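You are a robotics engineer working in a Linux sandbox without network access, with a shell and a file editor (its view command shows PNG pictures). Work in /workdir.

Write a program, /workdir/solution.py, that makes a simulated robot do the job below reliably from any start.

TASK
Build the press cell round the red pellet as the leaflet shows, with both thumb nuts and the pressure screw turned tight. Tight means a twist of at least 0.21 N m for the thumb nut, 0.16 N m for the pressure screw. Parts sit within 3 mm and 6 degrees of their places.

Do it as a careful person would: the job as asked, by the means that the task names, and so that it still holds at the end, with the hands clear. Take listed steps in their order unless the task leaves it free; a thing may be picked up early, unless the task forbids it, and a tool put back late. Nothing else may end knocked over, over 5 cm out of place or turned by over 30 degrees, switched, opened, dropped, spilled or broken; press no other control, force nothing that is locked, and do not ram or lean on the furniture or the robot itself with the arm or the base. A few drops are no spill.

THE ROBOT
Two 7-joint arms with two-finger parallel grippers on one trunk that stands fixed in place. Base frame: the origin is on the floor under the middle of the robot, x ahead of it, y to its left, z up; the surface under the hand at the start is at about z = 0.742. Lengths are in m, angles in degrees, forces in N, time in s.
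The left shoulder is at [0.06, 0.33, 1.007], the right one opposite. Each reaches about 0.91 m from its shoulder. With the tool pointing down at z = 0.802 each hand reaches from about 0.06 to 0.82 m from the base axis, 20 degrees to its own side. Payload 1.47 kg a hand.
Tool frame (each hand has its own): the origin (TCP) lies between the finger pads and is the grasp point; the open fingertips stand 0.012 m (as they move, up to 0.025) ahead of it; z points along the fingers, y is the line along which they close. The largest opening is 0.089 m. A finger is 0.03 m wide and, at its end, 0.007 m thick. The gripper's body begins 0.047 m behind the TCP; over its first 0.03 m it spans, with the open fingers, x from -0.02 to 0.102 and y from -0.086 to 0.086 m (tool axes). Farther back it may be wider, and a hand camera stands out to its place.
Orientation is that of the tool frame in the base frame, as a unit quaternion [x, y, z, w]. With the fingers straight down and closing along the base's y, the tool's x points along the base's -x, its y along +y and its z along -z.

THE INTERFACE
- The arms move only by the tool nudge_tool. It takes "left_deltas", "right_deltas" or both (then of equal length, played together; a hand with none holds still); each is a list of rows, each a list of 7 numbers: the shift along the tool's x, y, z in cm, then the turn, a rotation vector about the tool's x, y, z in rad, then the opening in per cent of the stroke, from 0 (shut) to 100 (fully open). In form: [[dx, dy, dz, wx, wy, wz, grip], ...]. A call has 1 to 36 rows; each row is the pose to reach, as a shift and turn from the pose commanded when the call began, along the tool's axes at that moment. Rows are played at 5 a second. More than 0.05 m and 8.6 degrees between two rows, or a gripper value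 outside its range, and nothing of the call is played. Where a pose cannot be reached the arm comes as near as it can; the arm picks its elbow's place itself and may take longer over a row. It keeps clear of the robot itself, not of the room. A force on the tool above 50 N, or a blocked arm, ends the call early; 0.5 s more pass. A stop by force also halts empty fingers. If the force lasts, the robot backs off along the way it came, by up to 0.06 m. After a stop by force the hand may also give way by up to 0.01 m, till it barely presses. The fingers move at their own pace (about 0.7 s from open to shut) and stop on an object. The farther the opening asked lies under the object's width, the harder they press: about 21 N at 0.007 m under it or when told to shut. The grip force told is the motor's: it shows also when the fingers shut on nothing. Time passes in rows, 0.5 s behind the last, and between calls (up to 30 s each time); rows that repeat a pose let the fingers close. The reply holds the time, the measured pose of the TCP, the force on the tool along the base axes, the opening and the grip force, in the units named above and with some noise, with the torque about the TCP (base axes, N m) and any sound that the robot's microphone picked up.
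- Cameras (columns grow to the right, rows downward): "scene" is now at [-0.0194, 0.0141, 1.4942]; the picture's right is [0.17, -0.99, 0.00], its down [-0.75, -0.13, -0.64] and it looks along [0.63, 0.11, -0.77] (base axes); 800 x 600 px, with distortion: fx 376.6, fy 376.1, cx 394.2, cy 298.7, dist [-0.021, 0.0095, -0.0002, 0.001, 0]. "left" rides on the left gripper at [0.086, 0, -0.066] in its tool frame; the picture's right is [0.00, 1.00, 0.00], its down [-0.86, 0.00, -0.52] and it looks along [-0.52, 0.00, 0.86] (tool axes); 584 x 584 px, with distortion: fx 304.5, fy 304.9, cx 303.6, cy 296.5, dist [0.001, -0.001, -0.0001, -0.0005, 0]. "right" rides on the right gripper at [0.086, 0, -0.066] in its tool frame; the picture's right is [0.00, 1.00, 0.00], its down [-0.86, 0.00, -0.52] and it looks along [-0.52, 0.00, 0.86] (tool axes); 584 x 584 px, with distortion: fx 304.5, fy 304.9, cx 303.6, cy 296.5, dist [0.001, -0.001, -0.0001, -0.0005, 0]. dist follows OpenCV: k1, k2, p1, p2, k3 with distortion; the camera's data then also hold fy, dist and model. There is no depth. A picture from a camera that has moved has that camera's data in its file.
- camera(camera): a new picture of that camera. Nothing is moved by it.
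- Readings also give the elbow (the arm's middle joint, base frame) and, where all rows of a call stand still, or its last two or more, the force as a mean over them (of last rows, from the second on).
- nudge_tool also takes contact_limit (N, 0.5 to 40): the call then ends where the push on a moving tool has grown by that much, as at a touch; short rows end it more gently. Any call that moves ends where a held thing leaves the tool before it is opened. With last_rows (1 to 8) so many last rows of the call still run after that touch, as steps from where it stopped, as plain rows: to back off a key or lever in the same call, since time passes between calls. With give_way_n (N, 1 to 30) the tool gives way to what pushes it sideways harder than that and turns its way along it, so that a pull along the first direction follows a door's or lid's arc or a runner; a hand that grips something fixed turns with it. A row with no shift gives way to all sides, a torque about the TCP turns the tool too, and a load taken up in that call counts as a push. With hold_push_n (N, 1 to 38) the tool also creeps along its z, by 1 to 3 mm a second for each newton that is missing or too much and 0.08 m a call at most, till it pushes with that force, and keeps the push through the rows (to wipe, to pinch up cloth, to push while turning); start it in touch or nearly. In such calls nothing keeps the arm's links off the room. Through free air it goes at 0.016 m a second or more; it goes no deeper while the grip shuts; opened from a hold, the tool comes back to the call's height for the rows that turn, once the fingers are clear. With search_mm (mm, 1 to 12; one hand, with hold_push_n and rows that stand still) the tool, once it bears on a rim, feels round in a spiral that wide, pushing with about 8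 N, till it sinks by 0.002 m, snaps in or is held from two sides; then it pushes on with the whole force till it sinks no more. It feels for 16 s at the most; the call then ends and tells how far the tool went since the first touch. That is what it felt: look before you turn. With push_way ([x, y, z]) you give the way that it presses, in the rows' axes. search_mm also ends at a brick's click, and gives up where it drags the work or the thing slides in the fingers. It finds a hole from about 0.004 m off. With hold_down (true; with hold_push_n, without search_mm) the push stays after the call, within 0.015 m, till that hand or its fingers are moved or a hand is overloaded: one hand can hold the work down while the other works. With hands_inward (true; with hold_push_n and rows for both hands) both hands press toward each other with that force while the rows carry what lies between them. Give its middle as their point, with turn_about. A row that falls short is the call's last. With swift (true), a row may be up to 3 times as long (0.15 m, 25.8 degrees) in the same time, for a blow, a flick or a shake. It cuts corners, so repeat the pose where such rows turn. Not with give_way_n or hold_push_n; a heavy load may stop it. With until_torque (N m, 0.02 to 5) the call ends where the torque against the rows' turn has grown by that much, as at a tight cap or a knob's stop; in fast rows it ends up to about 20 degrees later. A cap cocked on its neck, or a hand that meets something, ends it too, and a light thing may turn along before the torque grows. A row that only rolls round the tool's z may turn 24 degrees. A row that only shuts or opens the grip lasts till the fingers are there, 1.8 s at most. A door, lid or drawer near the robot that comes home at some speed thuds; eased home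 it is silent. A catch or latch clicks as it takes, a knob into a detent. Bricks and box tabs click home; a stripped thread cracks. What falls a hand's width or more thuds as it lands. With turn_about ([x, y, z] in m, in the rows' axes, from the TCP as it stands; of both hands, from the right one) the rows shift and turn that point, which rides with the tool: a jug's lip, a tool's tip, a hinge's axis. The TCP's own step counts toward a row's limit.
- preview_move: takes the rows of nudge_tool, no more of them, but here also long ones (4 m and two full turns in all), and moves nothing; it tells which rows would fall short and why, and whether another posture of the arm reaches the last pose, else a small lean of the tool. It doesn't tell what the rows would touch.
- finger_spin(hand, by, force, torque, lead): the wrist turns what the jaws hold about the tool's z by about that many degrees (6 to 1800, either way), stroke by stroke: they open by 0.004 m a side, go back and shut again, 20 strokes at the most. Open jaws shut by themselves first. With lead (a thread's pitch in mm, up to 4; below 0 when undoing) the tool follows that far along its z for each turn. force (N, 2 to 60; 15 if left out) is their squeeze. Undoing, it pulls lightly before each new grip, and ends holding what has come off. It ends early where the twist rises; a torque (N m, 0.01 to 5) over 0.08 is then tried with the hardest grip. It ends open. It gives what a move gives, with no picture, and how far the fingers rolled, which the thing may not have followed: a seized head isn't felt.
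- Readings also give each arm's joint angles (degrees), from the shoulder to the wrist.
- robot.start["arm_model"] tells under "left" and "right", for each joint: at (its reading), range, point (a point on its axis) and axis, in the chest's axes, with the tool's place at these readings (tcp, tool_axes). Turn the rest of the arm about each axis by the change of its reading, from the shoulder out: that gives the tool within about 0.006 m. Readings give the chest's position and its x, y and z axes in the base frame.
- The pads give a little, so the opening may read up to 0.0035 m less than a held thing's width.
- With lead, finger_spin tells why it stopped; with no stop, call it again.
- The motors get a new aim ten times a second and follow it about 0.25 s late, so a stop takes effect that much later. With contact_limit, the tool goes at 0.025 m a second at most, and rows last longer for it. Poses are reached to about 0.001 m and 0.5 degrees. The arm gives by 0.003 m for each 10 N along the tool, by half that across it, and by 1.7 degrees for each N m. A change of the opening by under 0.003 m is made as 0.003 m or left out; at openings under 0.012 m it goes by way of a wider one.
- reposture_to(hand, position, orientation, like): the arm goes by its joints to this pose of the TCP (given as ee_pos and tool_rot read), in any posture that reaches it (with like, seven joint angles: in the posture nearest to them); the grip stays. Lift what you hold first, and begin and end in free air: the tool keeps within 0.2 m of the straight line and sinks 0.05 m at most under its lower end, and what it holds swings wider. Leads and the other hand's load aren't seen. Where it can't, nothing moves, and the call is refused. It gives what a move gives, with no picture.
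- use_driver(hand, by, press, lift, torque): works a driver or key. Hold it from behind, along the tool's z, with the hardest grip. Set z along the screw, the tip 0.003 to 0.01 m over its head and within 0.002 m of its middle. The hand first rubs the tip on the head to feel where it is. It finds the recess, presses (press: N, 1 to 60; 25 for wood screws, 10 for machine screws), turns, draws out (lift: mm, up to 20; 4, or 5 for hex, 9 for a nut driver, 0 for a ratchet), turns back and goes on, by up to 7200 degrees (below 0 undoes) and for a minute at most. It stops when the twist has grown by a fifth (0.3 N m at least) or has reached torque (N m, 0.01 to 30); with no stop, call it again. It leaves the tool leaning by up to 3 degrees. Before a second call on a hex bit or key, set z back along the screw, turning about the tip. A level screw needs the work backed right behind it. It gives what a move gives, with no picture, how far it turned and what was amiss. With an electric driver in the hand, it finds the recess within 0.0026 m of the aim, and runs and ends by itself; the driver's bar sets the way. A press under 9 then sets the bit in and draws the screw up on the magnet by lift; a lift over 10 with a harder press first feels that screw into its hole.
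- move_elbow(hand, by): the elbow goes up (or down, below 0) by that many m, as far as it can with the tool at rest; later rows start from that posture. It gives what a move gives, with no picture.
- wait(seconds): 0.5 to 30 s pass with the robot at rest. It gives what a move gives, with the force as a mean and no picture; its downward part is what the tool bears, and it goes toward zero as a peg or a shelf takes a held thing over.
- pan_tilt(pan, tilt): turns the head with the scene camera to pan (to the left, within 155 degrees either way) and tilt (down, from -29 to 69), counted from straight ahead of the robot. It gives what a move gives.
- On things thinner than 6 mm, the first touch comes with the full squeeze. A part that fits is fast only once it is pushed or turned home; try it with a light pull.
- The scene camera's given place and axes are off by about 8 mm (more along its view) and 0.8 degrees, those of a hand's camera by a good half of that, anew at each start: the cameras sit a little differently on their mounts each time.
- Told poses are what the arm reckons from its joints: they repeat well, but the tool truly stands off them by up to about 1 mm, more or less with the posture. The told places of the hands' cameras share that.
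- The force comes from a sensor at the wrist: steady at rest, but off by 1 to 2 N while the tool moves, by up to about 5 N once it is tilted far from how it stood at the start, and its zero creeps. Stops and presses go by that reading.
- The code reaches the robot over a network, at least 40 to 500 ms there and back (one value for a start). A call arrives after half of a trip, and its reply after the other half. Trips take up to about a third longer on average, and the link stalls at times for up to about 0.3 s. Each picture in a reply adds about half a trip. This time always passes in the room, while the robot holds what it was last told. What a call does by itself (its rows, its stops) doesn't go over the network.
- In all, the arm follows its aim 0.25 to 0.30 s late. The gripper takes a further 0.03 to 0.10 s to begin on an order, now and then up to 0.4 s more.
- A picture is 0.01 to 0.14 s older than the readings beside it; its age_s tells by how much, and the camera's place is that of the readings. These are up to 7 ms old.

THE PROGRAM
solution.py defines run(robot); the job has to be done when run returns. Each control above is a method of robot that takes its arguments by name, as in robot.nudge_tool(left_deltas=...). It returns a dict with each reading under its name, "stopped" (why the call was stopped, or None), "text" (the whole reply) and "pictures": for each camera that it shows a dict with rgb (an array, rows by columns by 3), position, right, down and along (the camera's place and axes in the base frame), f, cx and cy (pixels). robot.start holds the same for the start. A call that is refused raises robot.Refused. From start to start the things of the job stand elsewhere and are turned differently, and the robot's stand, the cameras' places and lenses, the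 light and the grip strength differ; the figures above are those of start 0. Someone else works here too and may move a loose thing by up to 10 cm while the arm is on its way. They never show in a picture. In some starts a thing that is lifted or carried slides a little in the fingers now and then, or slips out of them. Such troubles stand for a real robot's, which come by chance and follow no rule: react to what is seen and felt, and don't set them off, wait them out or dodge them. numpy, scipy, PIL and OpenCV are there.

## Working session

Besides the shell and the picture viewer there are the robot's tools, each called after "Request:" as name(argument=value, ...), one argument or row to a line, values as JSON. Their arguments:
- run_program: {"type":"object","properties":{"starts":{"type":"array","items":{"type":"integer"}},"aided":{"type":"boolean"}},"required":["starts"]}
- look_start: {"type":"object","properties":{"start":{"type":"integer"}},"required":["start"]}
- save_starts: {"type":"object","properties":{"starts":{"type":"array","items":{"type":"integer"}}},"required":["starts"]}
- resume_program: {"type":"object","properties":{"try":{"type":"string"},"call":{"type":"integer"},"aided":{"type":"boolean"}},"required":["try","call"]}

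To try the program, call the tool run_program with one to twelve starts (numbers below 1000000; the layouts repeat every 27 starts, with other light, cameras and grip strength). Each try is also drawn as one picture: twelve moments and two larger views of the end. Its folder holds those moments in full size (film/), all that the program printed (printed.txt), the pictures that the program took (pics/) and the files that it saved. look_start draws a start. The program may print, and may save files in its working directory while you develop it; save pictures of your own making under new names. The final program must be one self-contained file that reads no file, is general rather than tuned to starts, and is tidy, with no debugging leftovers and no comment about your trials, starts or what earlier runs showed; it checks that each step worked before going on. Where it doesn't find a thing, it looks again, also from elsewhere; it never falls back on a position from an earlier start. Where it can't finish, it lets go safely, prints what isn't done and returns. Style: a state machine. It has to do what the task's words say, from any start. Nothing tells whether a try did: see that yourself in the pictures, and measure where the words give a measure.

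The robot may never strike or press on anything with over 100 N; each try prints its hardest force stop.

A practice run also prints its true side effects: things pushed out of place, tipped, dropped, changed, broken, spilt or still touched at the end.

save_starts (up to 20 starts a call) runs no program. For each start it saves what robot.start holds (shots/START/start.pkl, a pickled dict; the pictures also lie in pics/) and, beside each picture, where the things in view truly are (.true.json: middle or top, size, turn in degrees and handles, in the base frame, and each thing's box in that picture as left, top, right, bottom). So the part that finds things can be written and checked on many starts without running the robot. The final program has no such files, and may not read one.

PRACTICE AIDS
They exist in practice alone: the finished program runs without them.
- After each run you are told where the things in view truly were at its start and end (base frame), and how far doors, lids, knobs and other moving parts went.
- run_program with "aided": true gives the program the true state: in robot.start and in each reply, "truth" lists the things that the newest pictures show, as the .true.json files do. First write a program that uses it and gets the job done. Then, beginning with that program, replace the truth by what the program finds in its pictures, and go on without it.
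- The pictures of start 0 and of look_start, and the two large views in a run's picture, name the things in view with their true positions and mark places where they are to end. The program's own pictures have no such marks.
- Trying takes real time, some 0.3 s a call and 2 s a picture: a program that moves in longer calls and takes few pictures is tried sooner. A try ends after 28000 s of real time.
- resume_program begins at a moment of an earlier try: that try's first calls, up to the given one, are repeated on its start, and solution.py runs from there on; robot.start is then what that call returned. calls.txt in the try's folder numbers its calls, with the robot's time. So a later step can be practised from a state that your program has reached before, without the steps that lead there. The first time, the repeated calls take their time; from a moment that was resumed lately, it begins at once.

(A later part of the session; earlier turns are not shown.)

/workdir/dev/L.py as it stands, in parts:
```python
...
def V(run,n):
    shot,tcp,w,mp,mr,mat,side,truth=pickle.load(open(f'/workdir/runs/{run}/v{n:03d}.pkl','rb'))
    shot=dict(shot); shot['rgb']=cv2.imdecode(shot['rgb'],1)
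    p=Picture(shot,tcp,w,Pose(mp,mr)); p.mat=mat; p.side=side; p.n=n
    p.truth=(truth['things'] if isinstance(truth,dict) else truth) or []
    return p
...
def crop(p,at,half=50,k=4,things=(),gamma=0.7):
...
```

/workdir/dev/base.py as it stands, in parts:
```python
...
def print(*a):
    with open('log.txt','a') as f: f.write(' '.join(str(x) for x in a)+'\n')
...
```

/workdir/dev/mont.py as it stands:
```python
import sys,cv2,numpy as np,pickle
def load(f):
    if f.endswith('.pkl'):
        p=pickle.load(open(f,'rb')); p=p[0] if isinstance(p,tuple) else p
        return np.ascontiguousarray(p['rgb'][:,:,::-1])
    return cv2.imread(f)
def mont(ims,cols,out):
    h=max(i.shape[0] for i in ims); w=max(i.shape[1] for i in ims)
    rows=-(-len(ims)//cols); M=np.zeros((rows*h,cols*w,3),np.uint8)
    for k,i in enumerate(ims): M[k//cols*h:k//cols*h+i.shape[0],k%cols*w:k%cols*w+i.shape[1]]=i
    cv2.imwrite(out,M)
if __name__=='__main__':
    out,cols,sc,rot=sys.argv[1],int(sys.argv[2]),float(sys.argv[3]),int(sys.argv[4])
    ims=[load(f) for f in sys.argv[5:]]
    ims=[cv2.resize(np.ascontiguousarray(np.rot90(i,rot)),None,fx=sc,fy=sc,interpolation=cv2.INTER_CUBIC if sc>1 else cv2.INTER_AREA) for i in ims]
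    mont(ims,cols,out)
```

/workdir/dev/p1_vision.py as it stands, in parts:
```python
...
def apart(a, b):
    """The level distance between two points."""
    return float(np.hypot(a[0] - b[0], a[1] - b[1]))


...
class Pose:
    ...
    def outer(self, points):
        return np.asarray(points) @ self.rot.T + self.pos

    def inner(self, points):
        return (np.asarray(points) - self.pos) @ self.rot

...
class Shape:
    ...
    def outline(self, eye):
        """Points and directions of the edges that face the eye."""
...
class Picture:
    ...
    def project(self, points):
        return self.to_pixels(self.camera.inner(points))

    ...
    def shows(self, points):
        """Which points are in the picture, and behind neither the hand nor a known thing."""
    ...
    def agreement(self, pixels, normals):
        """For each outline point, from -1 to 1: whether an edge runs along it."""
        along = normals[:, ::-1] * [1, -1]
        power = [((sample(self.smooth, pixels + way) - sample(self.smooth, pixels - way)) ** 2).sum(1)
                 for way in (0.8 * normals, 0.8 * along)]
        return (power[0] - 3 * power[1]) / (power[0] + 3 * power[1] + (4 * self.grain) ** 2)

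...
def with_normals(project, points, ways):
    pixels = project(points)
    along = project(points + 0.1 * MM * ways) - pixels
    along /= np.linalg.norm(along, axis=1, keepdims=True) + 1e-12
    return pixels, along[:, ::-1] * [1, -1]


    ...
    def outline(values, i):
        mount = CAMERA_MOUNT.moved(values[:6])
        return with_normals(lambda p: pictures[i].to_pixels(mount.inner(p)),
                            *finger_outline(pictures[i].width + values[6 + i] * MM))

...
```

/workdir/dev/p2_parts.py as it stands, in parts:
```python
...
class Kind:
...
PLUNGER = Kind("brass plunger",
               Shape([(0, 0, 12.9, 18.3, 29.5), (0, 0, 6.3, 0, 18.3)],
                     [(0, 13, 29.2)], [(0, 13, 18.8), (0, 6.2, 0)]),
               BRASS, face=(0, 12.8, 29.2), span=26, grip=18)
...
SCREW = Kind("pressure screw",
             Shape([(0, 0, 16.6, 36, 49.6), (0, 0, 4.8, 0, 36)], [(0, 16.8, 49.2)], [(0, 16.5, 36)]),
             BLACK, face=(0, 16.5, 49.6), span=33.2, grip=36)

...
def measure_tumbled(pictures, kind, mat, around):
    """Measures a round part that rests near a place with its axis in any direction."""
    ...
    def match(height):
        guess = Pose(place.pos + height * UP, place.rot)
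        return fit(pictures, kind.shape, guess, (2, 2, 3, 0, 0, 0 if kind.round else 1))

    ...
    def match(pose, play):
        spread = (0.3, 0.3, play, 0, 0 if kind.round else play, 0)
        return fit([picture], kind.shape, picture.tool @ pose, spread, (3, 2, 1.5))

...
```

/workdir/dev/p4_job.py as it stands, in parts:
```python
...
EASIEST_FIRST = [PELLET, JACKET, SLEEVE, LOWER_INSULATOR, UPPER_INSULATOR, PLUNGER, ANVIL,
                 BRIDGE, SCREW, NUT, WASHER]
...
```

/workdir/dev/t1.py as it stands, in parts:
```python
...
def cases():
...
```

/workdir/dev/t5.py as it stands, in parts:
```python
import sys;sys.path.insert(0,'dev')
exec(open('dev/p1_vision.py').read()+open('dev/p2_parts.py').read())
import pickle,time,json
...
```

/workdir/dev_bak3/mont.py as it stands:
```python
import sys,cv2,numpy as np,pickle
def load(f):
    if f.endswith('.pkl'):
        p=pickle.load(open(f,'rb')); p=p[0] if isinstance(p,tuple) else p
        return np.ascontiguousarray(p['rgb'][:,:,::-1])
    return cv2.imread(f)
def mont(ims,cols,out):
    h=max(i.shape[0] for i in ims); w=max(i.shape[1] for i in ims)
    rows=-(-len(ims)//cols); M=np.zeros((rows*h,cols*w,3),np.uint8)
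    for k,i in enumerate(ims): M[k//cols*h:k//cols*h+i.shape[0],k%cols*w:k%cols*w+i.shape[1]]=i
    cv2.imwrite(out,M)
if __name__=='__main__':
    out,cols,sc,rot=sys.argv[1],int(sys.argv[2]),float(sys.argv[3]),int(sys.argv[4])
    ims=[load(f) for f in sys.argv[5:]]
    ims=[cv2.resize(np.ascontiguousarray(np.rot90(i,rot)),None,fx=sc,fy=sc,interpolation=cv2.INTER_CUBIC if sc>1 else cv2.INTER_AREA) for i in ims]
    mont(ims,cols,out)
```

Request:
run_program(
  starts=[26,27,28],
  aided=true,
)

```text
start 26: the program ran to its end; ended at 1914 s after 923 calls; force stops 0; side effects: none; picture: runs/024_start26/film.png
truly, at the start (base frame, m): press cell frame middle [0.665, 0.016, 0.809], turned 30.0 degrees; white insulator middle [0.616, 0.245, 0.753], turned -89.0 degrees; steel anvil middle [0.677, 0.309, 0.759], turned -89.0 degrees; beige sleeve middle [0.618, 0.183, 0.763], turned -89.0 degrees; blue jacket middle [0.739, 0.31, 0.758], turned -89.0 degrees; red pellet middle [0.678, 0.247, 0.751], turned -89.0 degrees; brass plunger middle [0.742, 0.187, 0.761], turned -89.0 degrees; black insulator middle [0.615, 0.307, 0.753], turned -89.0 degrees; blue bridge middle [0.75, -0.224, 0.755], turned -86.0 degrees; thick washer middle [0.684, -0.167, 0.755], turned -86.0 degrees; thick washer middle [0.688, -0.228, 0.755], turned -86.0 degrees; thumb nut middle [0.626, -0.171, 0.753], turned 94.0 degrees; thumb nut middle [0.631, -0.233, 0.753], turned 94.0 degrees; pressure screw middle [0.693, -0.29, 0.771], turned 94.0 degrees; grey piston tray middle [0.678, 0.247, 0.75], turned -89.0 degrees; towel middle [0.625, 0.582, 0.759], its own corners [[0.586, 0.51, 0.743], [0.549, 0.605, 0.743], [0.596, 0.728, 0.743], [0.759, 0.551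, 0.743]], 34% lying open
truly, at the end (base frame, m): press cell frame middle [0.498, 0.001, 0.809], turned 2.0 degrees; white insulator middle [0.498, 0.001, 0.761], turned -135.0 degrees; beige sleeve middle [0.498, 0.001, 0.792], turned -117.0 degrees; blue jacket middle [0.498, 0.001, 0.791], turned -133.0 degrees; black insulator middle [0.497, 0.0, 0.832], turned -130.0 degrees; blue bridge middle [0.498, 0.001, 0.857], turned 2.0 degrees; thumb nut middle [0.568, 0.004, 0.871], turned -151.0 degrees; thumb nut middle [0.428, -0.002, 0.871], turned 80.0 degrees; pressure screw middle [0.625, -0.2, 0.758], turned -92.0 degrees; towel middle [0.625, 0.582, 0.759], its own corners [[0.586, 0.51, 0.743], [0.549, 0.605, 0.743], [0.596, 0.728, 0.743], [0.759, 0.551, 0.743]], 34% lying open; grey piston tray middle [0.679, 0.247, 0.75], turned -88.0 degrees; white clamp tray middle [0.698, -0.228, 0.753], turned -87.0 degrees; blue lab t-shirt middle [0.536, -0.771, 0.781], its own corners (two of the hem, then the upper outer ends) [[0.672, -0.815, 0.742], [0.535, -0.789, 0.741], [0.622, -0.694, 0.743], [0.605, -0.85, 0.741]], the middle of its top edge [0.396, -0.762, 0.749], 13% lying open
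Stopped: no progress in 'find_frame'
Not done: pressure screw

start 27: the program ran to its end; ended at 624 s after 364 calls; force stops 1, the hardest at 62 N; side effects: none; picture: runs/024_start27/film.png
truly, at the start (base frame, m): press cell frame middle [0.574, 0.082, 0.809], turned 172.0 degrees; white insulator middle [0.57, 0.316, 0.753], turned -88.0 degrees; steel anvil middle [0.63, 0.379, 0.759], turned -88.0 degrees; beige sleeve middle [0.572, 0.254, 0.763], turned -88.0 degrees; blue jacket middle [0.692, 0.381, 0.758], turned -88.0 degrees; red pellet middle [0.632, 0.317, 0.751], turned -88.0 degrees; brass plunger middle [0.696, 0.257, 0.761], turned -88.0 degrees; black insulator middle [0.568, 0.378, 0.753], turned -88.0 degrees; blue bridge middle [0.71, -0.175, 0.755], turned -91.0 degrees; thick washer middle [0.649, -0.112, 0.755], turned -91.0 degrees; thick washer middle [0.648, -0.174, 0.755], turned -91.0 degrees; thumb nut middle [0.591, -0.111, 0.753], turned 89.0 degrees; thumb nut middle [0.59, -0.173, 0.753], turned 89.0 degrees; pressure screw middle [0.647, -0.236, 0.771], turned 89.0 degrees; white clamp tray middle [0.65, -0.174, 0.753], turned -91.0 degrees; grey piston tray middle [0.632, 0.317, 0.75], turned -88.0 degrees
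truly, at the end (base frame, m): press cell frame middle [0.492, 0.041, 0.809], turned -153.0 degrees; white insulator middle [0.492, 0.041, 0.761], turned -108.0 degrees; beige sleeve middle [0.491, 0.041, 0.792], turned -104.0 degrees; blue jacket middle [0.491, 0.041, 0.791], turned -108.0 degrees; red pellet middle [0.491, 0.041, 0.795], turned -113.0 degrees; brass plunger middle [0.669, 0.252, 0.759], turned 68.0 degrees; black insulator middle [0.568, 0.377, 0.753], turned -88.0 degrees; blue bridge middle [0.71, -0.175, 0.755], turned -91.0 degrees; thick washer middle [0.649, -0.112, 0.755], turned -91.0 degrees; thick washer middle [0.648, -0.174, 0.755], turned -91.0 degrees; thumb nut middle [0.617, -0.126, 0.753], turned 90.0 degrees; thumb nut middle [0.59, -0.173, 0.753], turned 89.0 degrees; pressure screw middle [0.647, -0.236, 0.771], turned 89.0 degrees; grey piston tray middle [0.632, 0.317, 0.75], turned -88.0 degrees; towel middle [0.575, 0.632, 0.759], its own corners [[0.536, 0.56, 0.743], [0.499, 0.655, 0.743], [0.546, 0.778, 0.743], [0.709, 0.601, 0.743]], 34% lying open; blue lab t-shirt middle [0.486, -0.721, 0.781], its own corners (two of the hem, then the upper outer ends) [[0.622, -0.765, 0.742], [0.485, -0.739, 0.741], [0.572, -0.644, 0.743], [0.555, -0.8, 0.741]], the middle of its top edge [0.346, -0.712, 0.749], 13% lying open
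Stopped: no progress in 'find_part'
Not done: brass plunger, black insulator, blue bridge, washer, washer, thumb nut, thumb nut, pressure screw

start 28: the program ran to its end; ended at 604 s after 343 calls; force stops 0; side effects: none; picture: runs/024_start28/film.png
truly, at the start (base frame, m): press cell frame middle [0.624, 0.031, 0.809], turned -149.0 degrees; white insulator middle [0.576, 0.32, 0.753], turned -92.0 degrees; steel anvil middle [0.64, 0.38, 0.759], turned -92.0 degrees; beige sleeve middle [0.574, 0.258, 0.763], turned -92.0 degrees; blue jacket middle [0.702, 0.378, 0.758], turned -92.0 degrees; red pellet middle [0.638, 0.318, 0.751], turned -92.0 degrees; brass plunger middle [0.698, 0.254, 0.761], turned -92.0 degrees; black insulator middle [0.578, 0.382, 0.753], turned -92.0 degrees; blue bridge middle [0.705, -0.17, 0.755], turned -90.0 degrees; thick washer middle [0.643, -0.108, 0.755], turned -90.0 degrees; thick washer middle [0.643, -0.17, 0.755], turned -90.0 degrees; thumb nut middle [0.585, -0.108, 0.753], turned 90.0 degrees; thumb nut middle [0.585, -0.17, 0.753], turned 90.0 degrees; pressure screw middle [0.643, -0.232, 0.771], turned 90.0 degrees; white clamp tray middle [0.645, -0.17, 0.753], turned -90.0 degrees; grey piston tray middle [0.638, 0.318, 0.75], turned -92.0 degrees
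truly, at the end (base frame, m): press cell frame middle [0.498, 0.015, 0.809], turned -168.0 degrees; white insulator middle [0.498, 0.015, 0.761], turned -125.0 degrees; beige sleeve middle [0.498, 0.015, 0.792], turned -121.0 degrees; blue jacket middle [0.497, 0.015, 0.791], turned -130.0 degrees; brass plunger middle [0.574, 0.259, 0.757], turned 59.0 degrees; black insulator middle [0.578, 0.382, 0.753], turned -92.0 degrees; blue bridge middle [0.705, -0.17, 0.755], turned -90.0 degrees; thick washer middle [0.643, -0.108, 0.755], turned -90.0 degrees; thick washer middle [0.643, -0.17, 0.755], turned -90.0 degrees; thumb nut middle [0.585, -0.108, 0.753], turned 90.0 degrees; thumb nut middle [0.585, -0.17, 0.753], turned 90.0 degrees; pressure screw middle [0.643, -0.232, 0.771], turned 90.0 degrees; grey piston tray middle [0.638, 0.318, 0.75], turned -92.0 degrees; towel middle [0.575, 0.632, 0.759], its own corners [[0.536, 0.559, 0.743], [0.499, 0.655, 0.743], [0.546, 0.778, 0.743], [0.709, 0.601, 0.743]], 34% lying open; blue lab t-shirt middle [0.485, -0.721, 0.781], its own corners (two of the hem, then the upper outer ends) [[0.621, -0.765, 0.742], [0.485, -0.739, 0.741], [0.571, -0.644, 0.743], [0.555, -0.8, 0.741]], the middle of its top edge [0.345, -0.712, 0.749], 13% lying open; white clamp tray middle [0.645, -0.17, 0.753], turned -90.0 degrees
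Stopped: no progress in 'find_part'
Not done: brass plunger, black insulator, blue bridge, washer, washer, thumb nut, thumb nut, pressure screw
```

```bash
cd /workdir; cat > dev/tl.sh <<'E'
#!/bin/bash
# tl.sh run : the story of the tumbled parts
awk '/^FORCED|^LOST/{on=1} /^CARRY/{if(on&&!skip){print; on=0}} on' runs/$1/log.txt | grep -E "^FORCED|^GRASP_T|^SET_DOWN|TUMBLED|LOOSE|^CARRY|^GIVE|force on|blocked|short|thud|Trace|Error" | cut -c1-${2:-175}
E
chmod +x dev/tl.sh; for s in 26 27 28; do echo == $s; dev/tl.sh 024_start$s; done
```

```text
== 26
FORCED drop brass plunger 47 43
  LOOSE brass plunger [64, 65] [790.  114.1 742. ] yaw0.0 score -0.16 true ([789.0, 116.0, 753.0], 70)
  TUMBLED brass plunger [64, 65] [789.  115.3 753.4] tilt 72 toward -137 score 0.58 true ([789.0, 116.0, 753.0], 70)
GRASP_TUMBLED brass plunger c227 t375
SET_DOWN brass plunger c236 t392
  LOOSE brass plunger [70, 71] [614.3 244.2 745.7] yaw0.0 score 0.81 true ([614.0, 244.0, 761.0], 0)
  TUMBLED brass plunger [70, 71] [614.4 244.3 759.9] tilt 1 toward -177 score 0.80 true ([614.0, 244.0, 761.0], 0)
      | heard: thud
FORCED drop brass plunger 88 -13
  LOOSE brass plunger [74, 75] [618.3 194.2 737.4] yaw0.0 score 0.46 true ([618.0, 195.0, 761.0], 180)
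  TUMBLED brass plunger [74, 75] [618.1 194.1 760.6] tilt 180 toward 85 score 0.69 true ([618.0, 195.0, 761.0], 180)
GRASP_TUMBLED brass plunger c278 t474
SET_DOWN brass plunger c285 t488
  LOOSE brass plunger [80, 81] [604.8 191.2 745.7] yaw0.0 score -0.16 true ([599.0, 195.0, 757.0], 70)
  TUMBLED brass plunger [80, 81] [599.6 194.  756.4] tilt 69 toward -15 score 0.29 true ([599.0, 195.0, 757.0], 70)
GRASP_TUMBLED brass plunger c308 t535
SET_DOWN brass plunger c314 t551
  LOOSE brass plunger [86, 87] [616.3 244.4 745.7] yaw0.0 score 0.82 true ([616.0, 245.0, 761.0], 0)
  TUMBLED brass plunger [86, 87] [616.5 244.4 760.2] tilt 1 toward -170 score 0.81 true ([616.0, 245.0, 761.0], 0)
CARRY brass plunger c345 t608
FORCED drop washer 22 -8
  LOOSE washer [118, 119] [ 671.8 -154.8  752.7] yaw0.0 score 0.74 true ([671.0, -154.0, 751.0], 20)
  TUMBLED washer [118, 119] [ 671.6 -155.8  750. ] tilt 22 toward 124 score 0.74 true ([671.0, -154.0, 751.0], 20)
GRASP_TUMBLED washer c463 t802
SET_DOWN washer c470 t820
  LOOSE washer [125, 126] [ 689.5 -228.9  752.7] yaw0.0 score 0.83 true ([690.0, -228.0, 755.0], 0)
  TUMBLED washer [125, 126] [ 689.7 -229.3  754.5] tilt 17 toward 103 score 0.72 true ([690.0, -228.0, 755.0], 0)
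CARRY washer c505 t883
FORCED drop washer 57 40
  LOOSE washer [138, 139] [ 748.5 -205.6  745.7] yaw0.0 score 0.93 true ([748.0, -204.0, 748.0], 0)
  TUMBLED washer [138, 139] [ 748.6 -205.9  746.2] tilt 13 toward 95 score 0.73 true ([748.0, -204.0, 748.0], 0)
CARRY washer c554 t968
FORCED drop thumb nut 65 57
  LOOSE thumb nut [151, 152] [ 633.7 -232.3  745.7] yaw0.0 score 0.86 true ([634.0, -231.0, 753.0], 0)
  TUMBLED thumb nut [151, 152] [ 633.7 -232.1  751.7] tilt 3 toward -116 score 0.80 true ([634.0, -231.0, 753.0], 0)
      | heard: thud
FORCED drop thumb nut 97 49
  LOOSE thumb nut [155, 156] [ 625.5 -201.2  745.7] yaw0.0 score 0.85 true ([625.0, -200.0, 753.0], 0)
  TUMBLED thumb nut [155, 156] [ 625.5 -201.   751.4] tilt 2 toward -108 score 0.81 true ([625.0, -200.0, 753.0], 0)
CARRY thumb nut c627 t1101
FORCED drop thumb nut 95 55
  LOOSE thumb nut [175, 176] [ 618.6 -164.2  745.7] yaw0.0 score 0.85 true ([618.0, -164.0, 753.0], 0)
  TUMBLED thumb nut [175, 176] [ 618.7 -164.   752.6] tilt 3 toward -101 score 0.80 true ([618.0, -164.0, 753.0], 0)
FORCED drop thumb nut 35 40
  LOOSE thumb nut [179, 180] [ 612.7 -147.9  745.7] yaw0.0 score 0.81 true ([613.0, -147.0, 753.0], 0)
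  TUMBLED thumb nut [179, 180] [ 612.8 -147.7  752.3] tilt 3 toward -108 score 0.77 true ([613.0, -147.0, 753.0], 0)
CARRY thumb nut c746 t1469
FORCED drop pressure screw 36 -13
  LOOSE pressure screw [192, 193] [ 655.  -307.4  740. ] yaw0.0 score -0.13 true ([667.0, -314.0, 763.0], 90)
  TUMBLED pressure screw [192, 193] [ 666.2 -315.3  759.7] tilt 89 toward 139 score 0.39 true ([667.0, -314.0, 763.0], 90)
GRASP_TUMBLED pressure screw c813 t1718
SET_DOWN pressure screw c820 t1734
GIVE_UP pressure screw c921 t1906 no progress in 'find_frame'
== 27
FORCED drop brass plunger 51 39
  LOOSE brass plunger [66, 67] [662.4 256.7 740.2] yaw0.0 score -0.11 true ([669.0, 252.0, 759.0], 90)
  TUMBLED brass plunger [66, 67] [669.4 253.5 757.1] tilt 90 toward 158 score 0.27 true ([669.0, 252.0, 759.0], 90)
  LOOSE brass plunger [71, 72] [499.2 332.  748.2] yaw0.0 score -0.21 true ([669.0, 252.0, 759.0], 90)
  TUMBLED brass plunger [71, 72] [479.6 347.6 763.1] tilt 107 toward -90 score 0.18 true ([669.0, 252.0, 759.0], 90)
  LOOSE brass plunger [77, 78] [467.5 336.6 742. ] yaw0.0 score -0.18 true ([669.0, 252.0, 759.0], 90)
  TUMBLED brass plunger [77, 78] [474.9 326.2 752. ] tilt 79 toward 90 score 0.16 true ([669.0, 252.0, 759.0], 90)
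  LOOSE brass plunger [82, 83] [303.9 336.1 742. ] yaw0.0 score -0.15 true ([669.0, 252.0, 759.0], 90)
  TUMBLED brass plunger [82, 83] [322.7 347.6 758.6] tilt 106 toward -90 score 0.14 true ([669.0, 252.0, 759.0], 90)
  LOOSE brass plunger [88, 89] [793.5 272.5 737.6] yaw0.0 score -0.07 true ([669.0, 252.0, 759.0], 90)
  TUMBLED brass plunger [88, 89] [787.5 246.8 764.1] tilt 108 toward -1 score 0.16 true ([669.0, 252.0, 759.0], 90)
  LOOSE brass plunger [94, 95] [793.3 236.5 745.7] yaw0.0 score -0.14 true ([669.0, 252.0, 759.0], 90)
  TUMBLED brass plunger [94, 95] [783.6 212.6 764. ] tilt 109 toward -0 score 0.19 true ([669.0, 252.0, 759.0], 90)
  LOOSE brass plunger [101, 102] [570.2  59.9 740.3] yaw0.0 score -0.03 true ([669.0, 252.0, 759.0], 90)
  TUMBLED brass plunger [101, 102] [553.2  68.4 755.7] tilt 176 toward 59 score 0.38 true ([669.0, 252.0, 759.0], 90)
GRASP_TUMBLED brass plunger c337 t574
    c341 t583 l 5  [560.9  64.5 830.1] yaw23.0 [-0.8 -3.3] F [-8.0, 4.6, 5.3] Mz 0.02 w 38.5 2.0 j  stopped in row 5 (left hand): the force on the tool passed its limit at 62 
      | stopped in row 5 (left hand): the force on the tool passed its limit at 62 N (the readings are from after the stop); the commanded pose is now the measured one
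  LOOSE brass plunger [104, 105] [585.  -99.2 745.7] yaw0.0 score 0.25 true ([669.0, 252.0, 759.0], 90)
  TUMBLED brass plunger [104, 105] [ 593.2 -115.6  749.5] tilt 42 toward 115 score 0.59 true ([669.0, 252.0, 759.0], 90)
GRASP_TUMBLED brass plunger c353 t603
GIVE_UP brass plunger c361 t618 no progress in 'find_part'
== 28
FORCED drop brass plunger 47 14
  LOOSE brass plunger [67, 68] [787.4 199.5 742. ] yaw0.0 score -0.18 true ([707.0, 400.0, 759.0], 91)
  TUMBLED brass plunger [67, 68] [790.6 184.9 762.5] tilt 94 toward 179 score 0.24 true ([707.0, 400.0, 759.0], 91)
  LOOSE brass plunger [70, 71] [707.1 398.3 745.7] yaw0.0 score -0.13 true ([707.0, 400.0, 759.0], 91)
  TUMBLED brass plunger [70, 71] [707.1 399.8 757.8] tilt 90 toward -110 score 0.47 true ([707.0, 400.0, 759.0], 91)
GRASP_TUMBLED brass plunger c253 t427
SET_DOWN brass plunger c261 t444
  LOOSE brass plunger [76, 77] [578.9 256.9 745.7] yaw0.0 score -0.14 true ([574.0, 259.0, 757.0], 70)
  TUMBLED brass plunger [76, 77] [574.6 259.1 755.8] tilt 68 toward -5 score 0.27 true ([574.0, 259.0, 757.0], 70)
  LOOSE brass plunger [81, 82] [790.9 198.  742. ] yaw0.0 score -0.11 true None
  TUMBLED brass plunger [81, 82] [795.2 187.4 760.8] tilt 94 toward 179 score 0.22 true None
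  LOOSE brass plunger [85, 86] [799.8 204.  740.1] yaw0.0 score -0.20 true None
  TUMBLED brass plunger [85, 86] [802.1 173.5 751.7] tilt 77 toward 113 score 0.12 true None
  LOOSE brass plunger [90, 91] [790.8 165.3 742. ] yaw0.0 score -0.03 true None
  TUMBLED brass plunger [90, 91] [803.4 168.1 756. ] tilt 84 toward 100 score 0.21 true None
  LOOSE brass plunger [94, 95] [799.1 171.7 742. ] yaw0.0 score -0.16 true None
  TUMBLED brass plunger [94, 95] [809.6 169.5 755.3] tilt 85 toward 98 score 0.24 true None
  LOOSE brass plunger [101, 102] [491.7 596.  745.7] yaw0.0 score -0.13 true None
  TUMBLED brass plunger [101, 102] [481.1 582.4 765.8] tilt 105 toward 12 score 0.08 true None
GIVE_UP brass plunger c341 t598 no progress in 'find_part'
```

```bash
cd /workdir/dev; python3 - <<'E'
from L import *
ims=[]
for run,kind,ns,c in [('024_start26',PLUNGER,(80,81),(599,195,757)),('024_start27',PLUNGER,(66,67),(669,252,759)),('024_start28',PLUNGER,(76,77),(574,259,757)),('024_start26',SCREW,(192,193),(667,-314,763)),('024_start28',PLUNGER,(67,68),(790,185,762)),('024_start27',PLUNGER,(71,72),(480,347,763))]:
    c=np.array(c)/1000; ps=[V(run,n) for n in ns]; m=measure_tumbled(ps,kind,ps[0].mat,c)
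    for p in ps: ims+= [crop(p,c,half=50,k=4,things=[(kind.solid,m.pose)],gamma=1)]
cv2.imwrite('/tmp/a.png',np.vstack([np.hstack(ims[i:i+4]) for i in range(0,len(ims),4)]))
E
awk '/^SET_DOWN pressure/{on=1} on' ../runs/024_start26/log.txt | grep -v "^    c" | head -20 | cut -c1-170
```

```text
SET_DOWN pressure screw c820 t1734
FIND_FRAME pressure screw c831 t1761
    pic 194 (c834)
  SPOT frame []
    pic 195 (c836)
  SPOT frame []
    pic 196 (c838)
  SPOT frame []
    pic 197 (c840)
  SPOT frame []
    pic 198 (c843)
  SPOT frame []
FIND_FRAME pressure screw c843 t1781
    pic 199 (c846)
  SPOT frame []
    pic 200 (c848)
  SPOT frame []
    pic 201 (c850)
  SPOT frame []
    pic 202 (c852)
```

View /tmp/a.png

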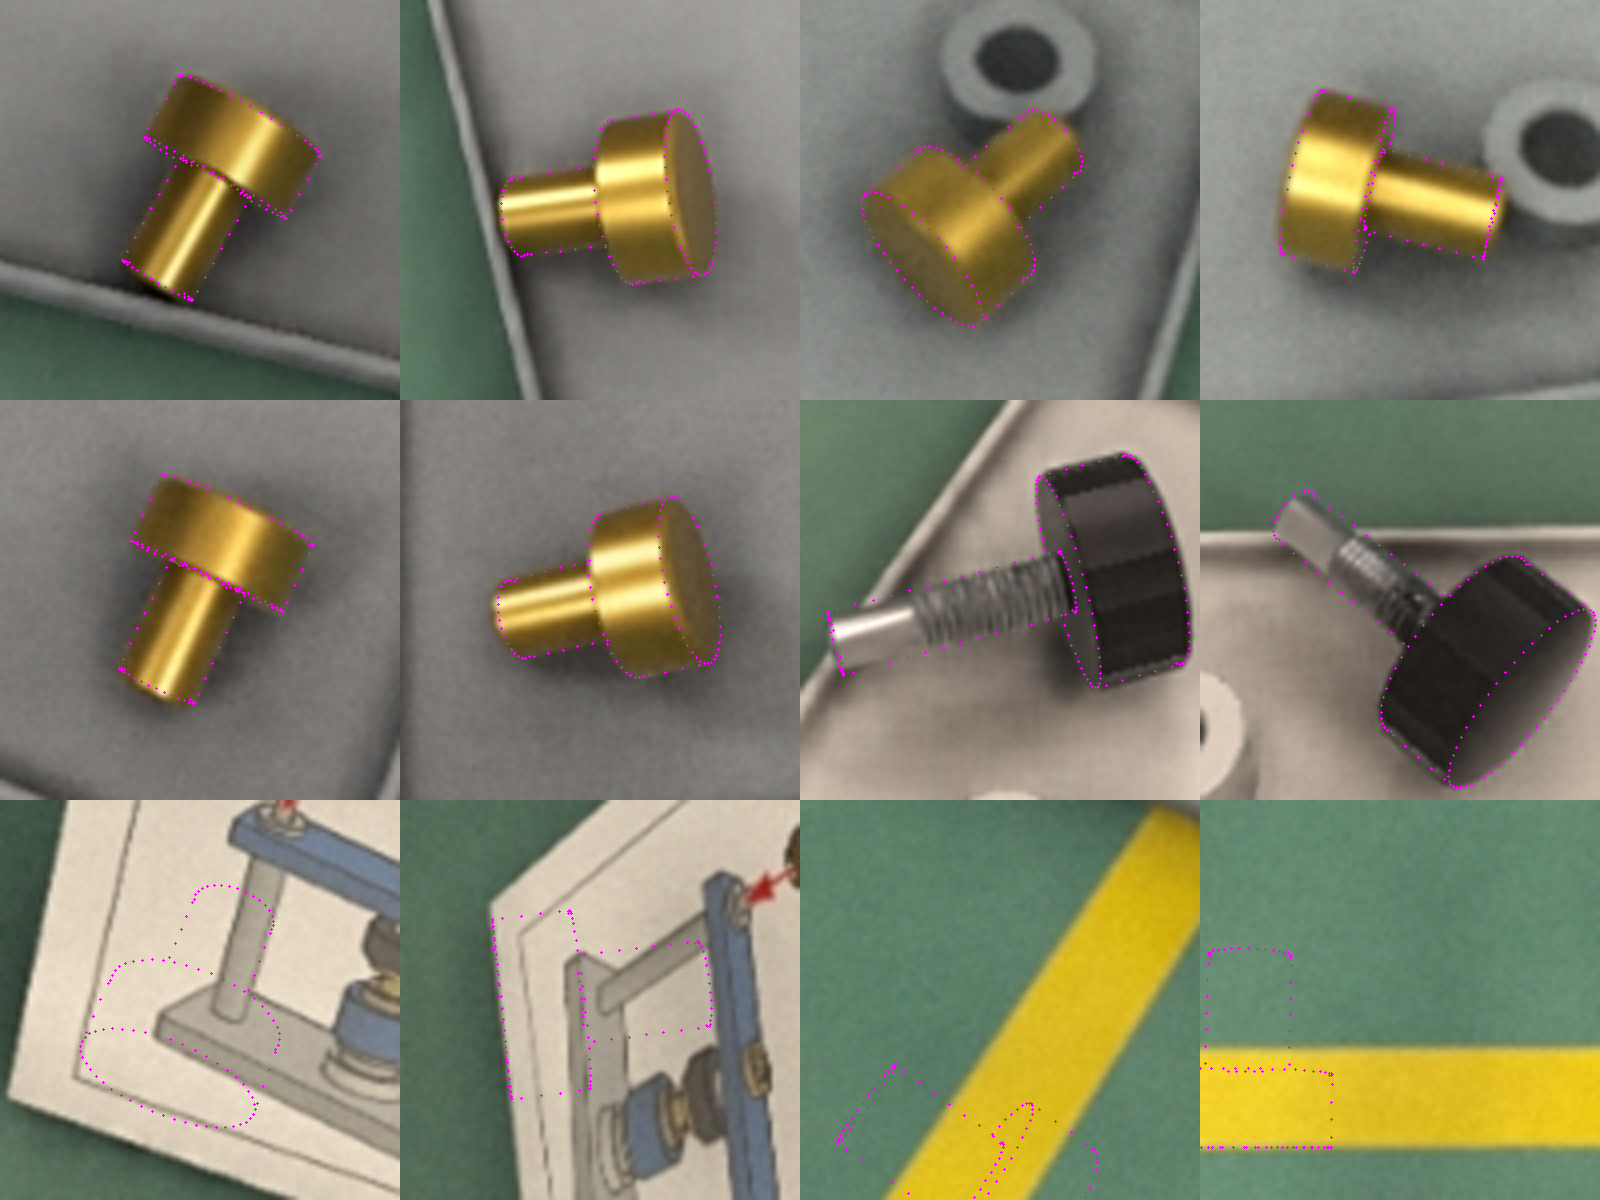

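```bash
cd /workdir; python3 - <<'E'
p='dev/p2_parts.py'; s=open(p).read()
s=s.replace("(0, 0, 4.8, 0, 36)]","(0, 0, 4.8, 12, 36)]").replace("span=33.2, grip=36)","span=33.2, grip=36, below=((0, 0, 4, 0, 12),))")
open(p,'w').write(s)
E
cd dev; cat > t4.py <<'E'
from t1 import *
def rate(ps,shape,pose,mode):
    v=[];w=[]
    for p in ps:
        pts,ways=shape.outline(pose.inner(p.camera.pos)); sh=p.shows(pose.outer(pts)); pts,ways=pts[sh],ways[sh]
        pix,nor=with_normals(lambda q:p.project(pose.outer(q)),pts,ways)
        L=np.linalg.norm(p.project(pose.outer(pts+1e-4*ways))-pix,axis=1)
        a=p.agreement(pix,nor)
        if mode==2: a=np.max([p.agreement(pix+d*nor,nor) for d in (-1,0,1)],0)
        v.append(a); w.append(L)
    return np.average(np.concatenate(v),weights=np.concatenate(w))
def all_cases():
    out=[(r,k,ns[1:],c,t) for r,k,ns,c,t in cases() if t>5]
    for f in sorted(glob.glob('/workdir/runs/024*/log.txt')):
        for l in open(f):
            m=re.match(r'  TUMBLED (.*) \[(\d+), (\d+)\] \[(.*?)\] tilt (\d+).*true (.*)',l)
            if m:
                kind=next(k for k in EASIEST_FIRST if k.name==m.group(1)); c=np.array([float(x) for x in m.group(4).split()])/1000
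                tr=eval(m.group(6)); ok=tr and apart(np.array(tr[0])/1000,c)<0.01
                if not ok or tr[1]>5: out.append((f.split('/')[3],kind,[int(m.group(2)),int(m.group(3))],c,tr[1] if ok else -1))
    return out
if __name__=='__main__':
  for run,kind,ns,c,tilt in all_cases():
    ps=[V(run,n) for n in ns]; m=measure_tumbled(ps,kind,ps[0].mat,c)
    print(run[4:],kind.name,ns,tilt,'found %.0f'%m.pose.tilt,'plain %.2f weighted %.2f loose %.2f'%(m.score,rate(ps,kind.solid,m.pose,1),rate(ps,kind.solid,m.pose,2)))
E
python3 t4.py
```

```text
start3 brass plunger [15, 16] 33 found 32 plain 0.67 weighted 0.68 loose 0.81
start3 beige sleeve [32, 33] 16 found 15 plain 0.73 weighted 0.74 loose 0.84
start3 pressure screw [60, 61] 42 found 41 plain 0.39 weighted 0.41 loose 0.63
start3 washer [67, 68] 27 found 30 plain 0.60 weighted 0.61 loose 0.81
start3 thumb nut [88, 89] 42 found 41 plain 0.57 weighted 0.60 loose 0.76
start8 brass plunger [15, 16] 180 found 179 plain 0.39 weighted 0.37 loose 0.52
start8 pressure screw [64, 65] 43 found 33 plain 0.58 weighted 0.58 loose 0.74
start8 washer [71, 72] 180 found 12 plain 0.82 weighted 0.82 loose 0.93
start8 washer [85, 86] 158 found 21 plain 0.55 weighted 0.57 loose 0.77
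start11 brass plunger [15, 16] 35 found 37 plain 0.55 weighted 0.56 loose 0.71
start11 pressure screw [60, 61] 70 found 69 plain 0.18 weighted 0.23 loose 0.42
start11 thumb nut [84, 85] 32 found 1 plain 0.70 weighted 0.70 loose 0.77
start16 brass plunger [15, 16] 70 found 69 plain 0.37 weighted 0.45 loose 0.64
start16 pressure screw [60, 61] 180 found 180 plain 0.52 weighted 0.48 loose 0.68
start26 brass plunger [64, 65] 70 found 72 plain 0.60 weighted 0.59 loose 0.76
start26 brass plunger [74, 75] 180 found 180 plain 0.69 weighted 0.71 loose 0.81
start26 brass plunger [80, 81] 70 found 69 plain 0.29 weighted 0.42 loose 0.64
start26 washer [118, 119] 20 found 22 plain 0.74 weighted 0.75 loose 0.89
start26 thumb nut [164, 165] 33 found 31 plain 0.69 weighted 0.70 loose 0.84
start26 pressure screw [192, 193] 90 found 89 plain 0.28 weighted 0.39 loose 0.63
start27 brass plunger [66, 67] 90 found 90 plain 0.27 weighted 0.35 loose 0.55
start27 brass plunger [71, 72] -1 found 59 plain 0.08 weighted 0.10 loose 0.22
start27 brass plunger [77, 78] -1 found 58 plain 0.07 weighted 0.09 loose 0.20
start27 brass plunger [82, 83] -1 found 101 plain 0.15 weighted 0.17 loose 0.26
start27 brass plunger [88, 89] -1 found 76 plain 0.22 weighted 0.17 loose 0.34
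start27 brass plunger [94, 95] -1 found 109 plain 0.22 weighted 0.17 loose 0.29
start27 brass plunger [101, 102] -1 found 95 plain 0.17 weighted 0.17 loose 0.28
start27 brass plunger [104, 105] -1 found 34 plain 0.73 weighted 0.72 loose 0.83
start28 brass plunger [67, 68] -1 found 94 plain 0.24 weighted 0.26 loose 0.40
start28 brass plunger [70, 71] 91 found 90 plain 0.46 weighted 0.49 loose 0.62
start28 brass plunger [76, 77] 70 found 69 plain 0.26 weighted 0.35 loose 0.56
start28 brass plunger [81, 82] -1 found 94 plain 0.21 weighted 0.22 loose 0.38
start28 brass plunger [85, 86] -1 found 77 plain 0.12 weighted 0.13 loose 0.29
start28 brass plunger [90, 91] -1 found 97 plain 0.20 weighted 0.17 loose 0.35
start28 brass plunger [94, 95] -1 found 97 plain 0.22 weighted 0.20 loose 0.34
start28 brass plunger [101, 102] -1 found 83 plain 0.20 weighted 0.20 loose 0.32
```

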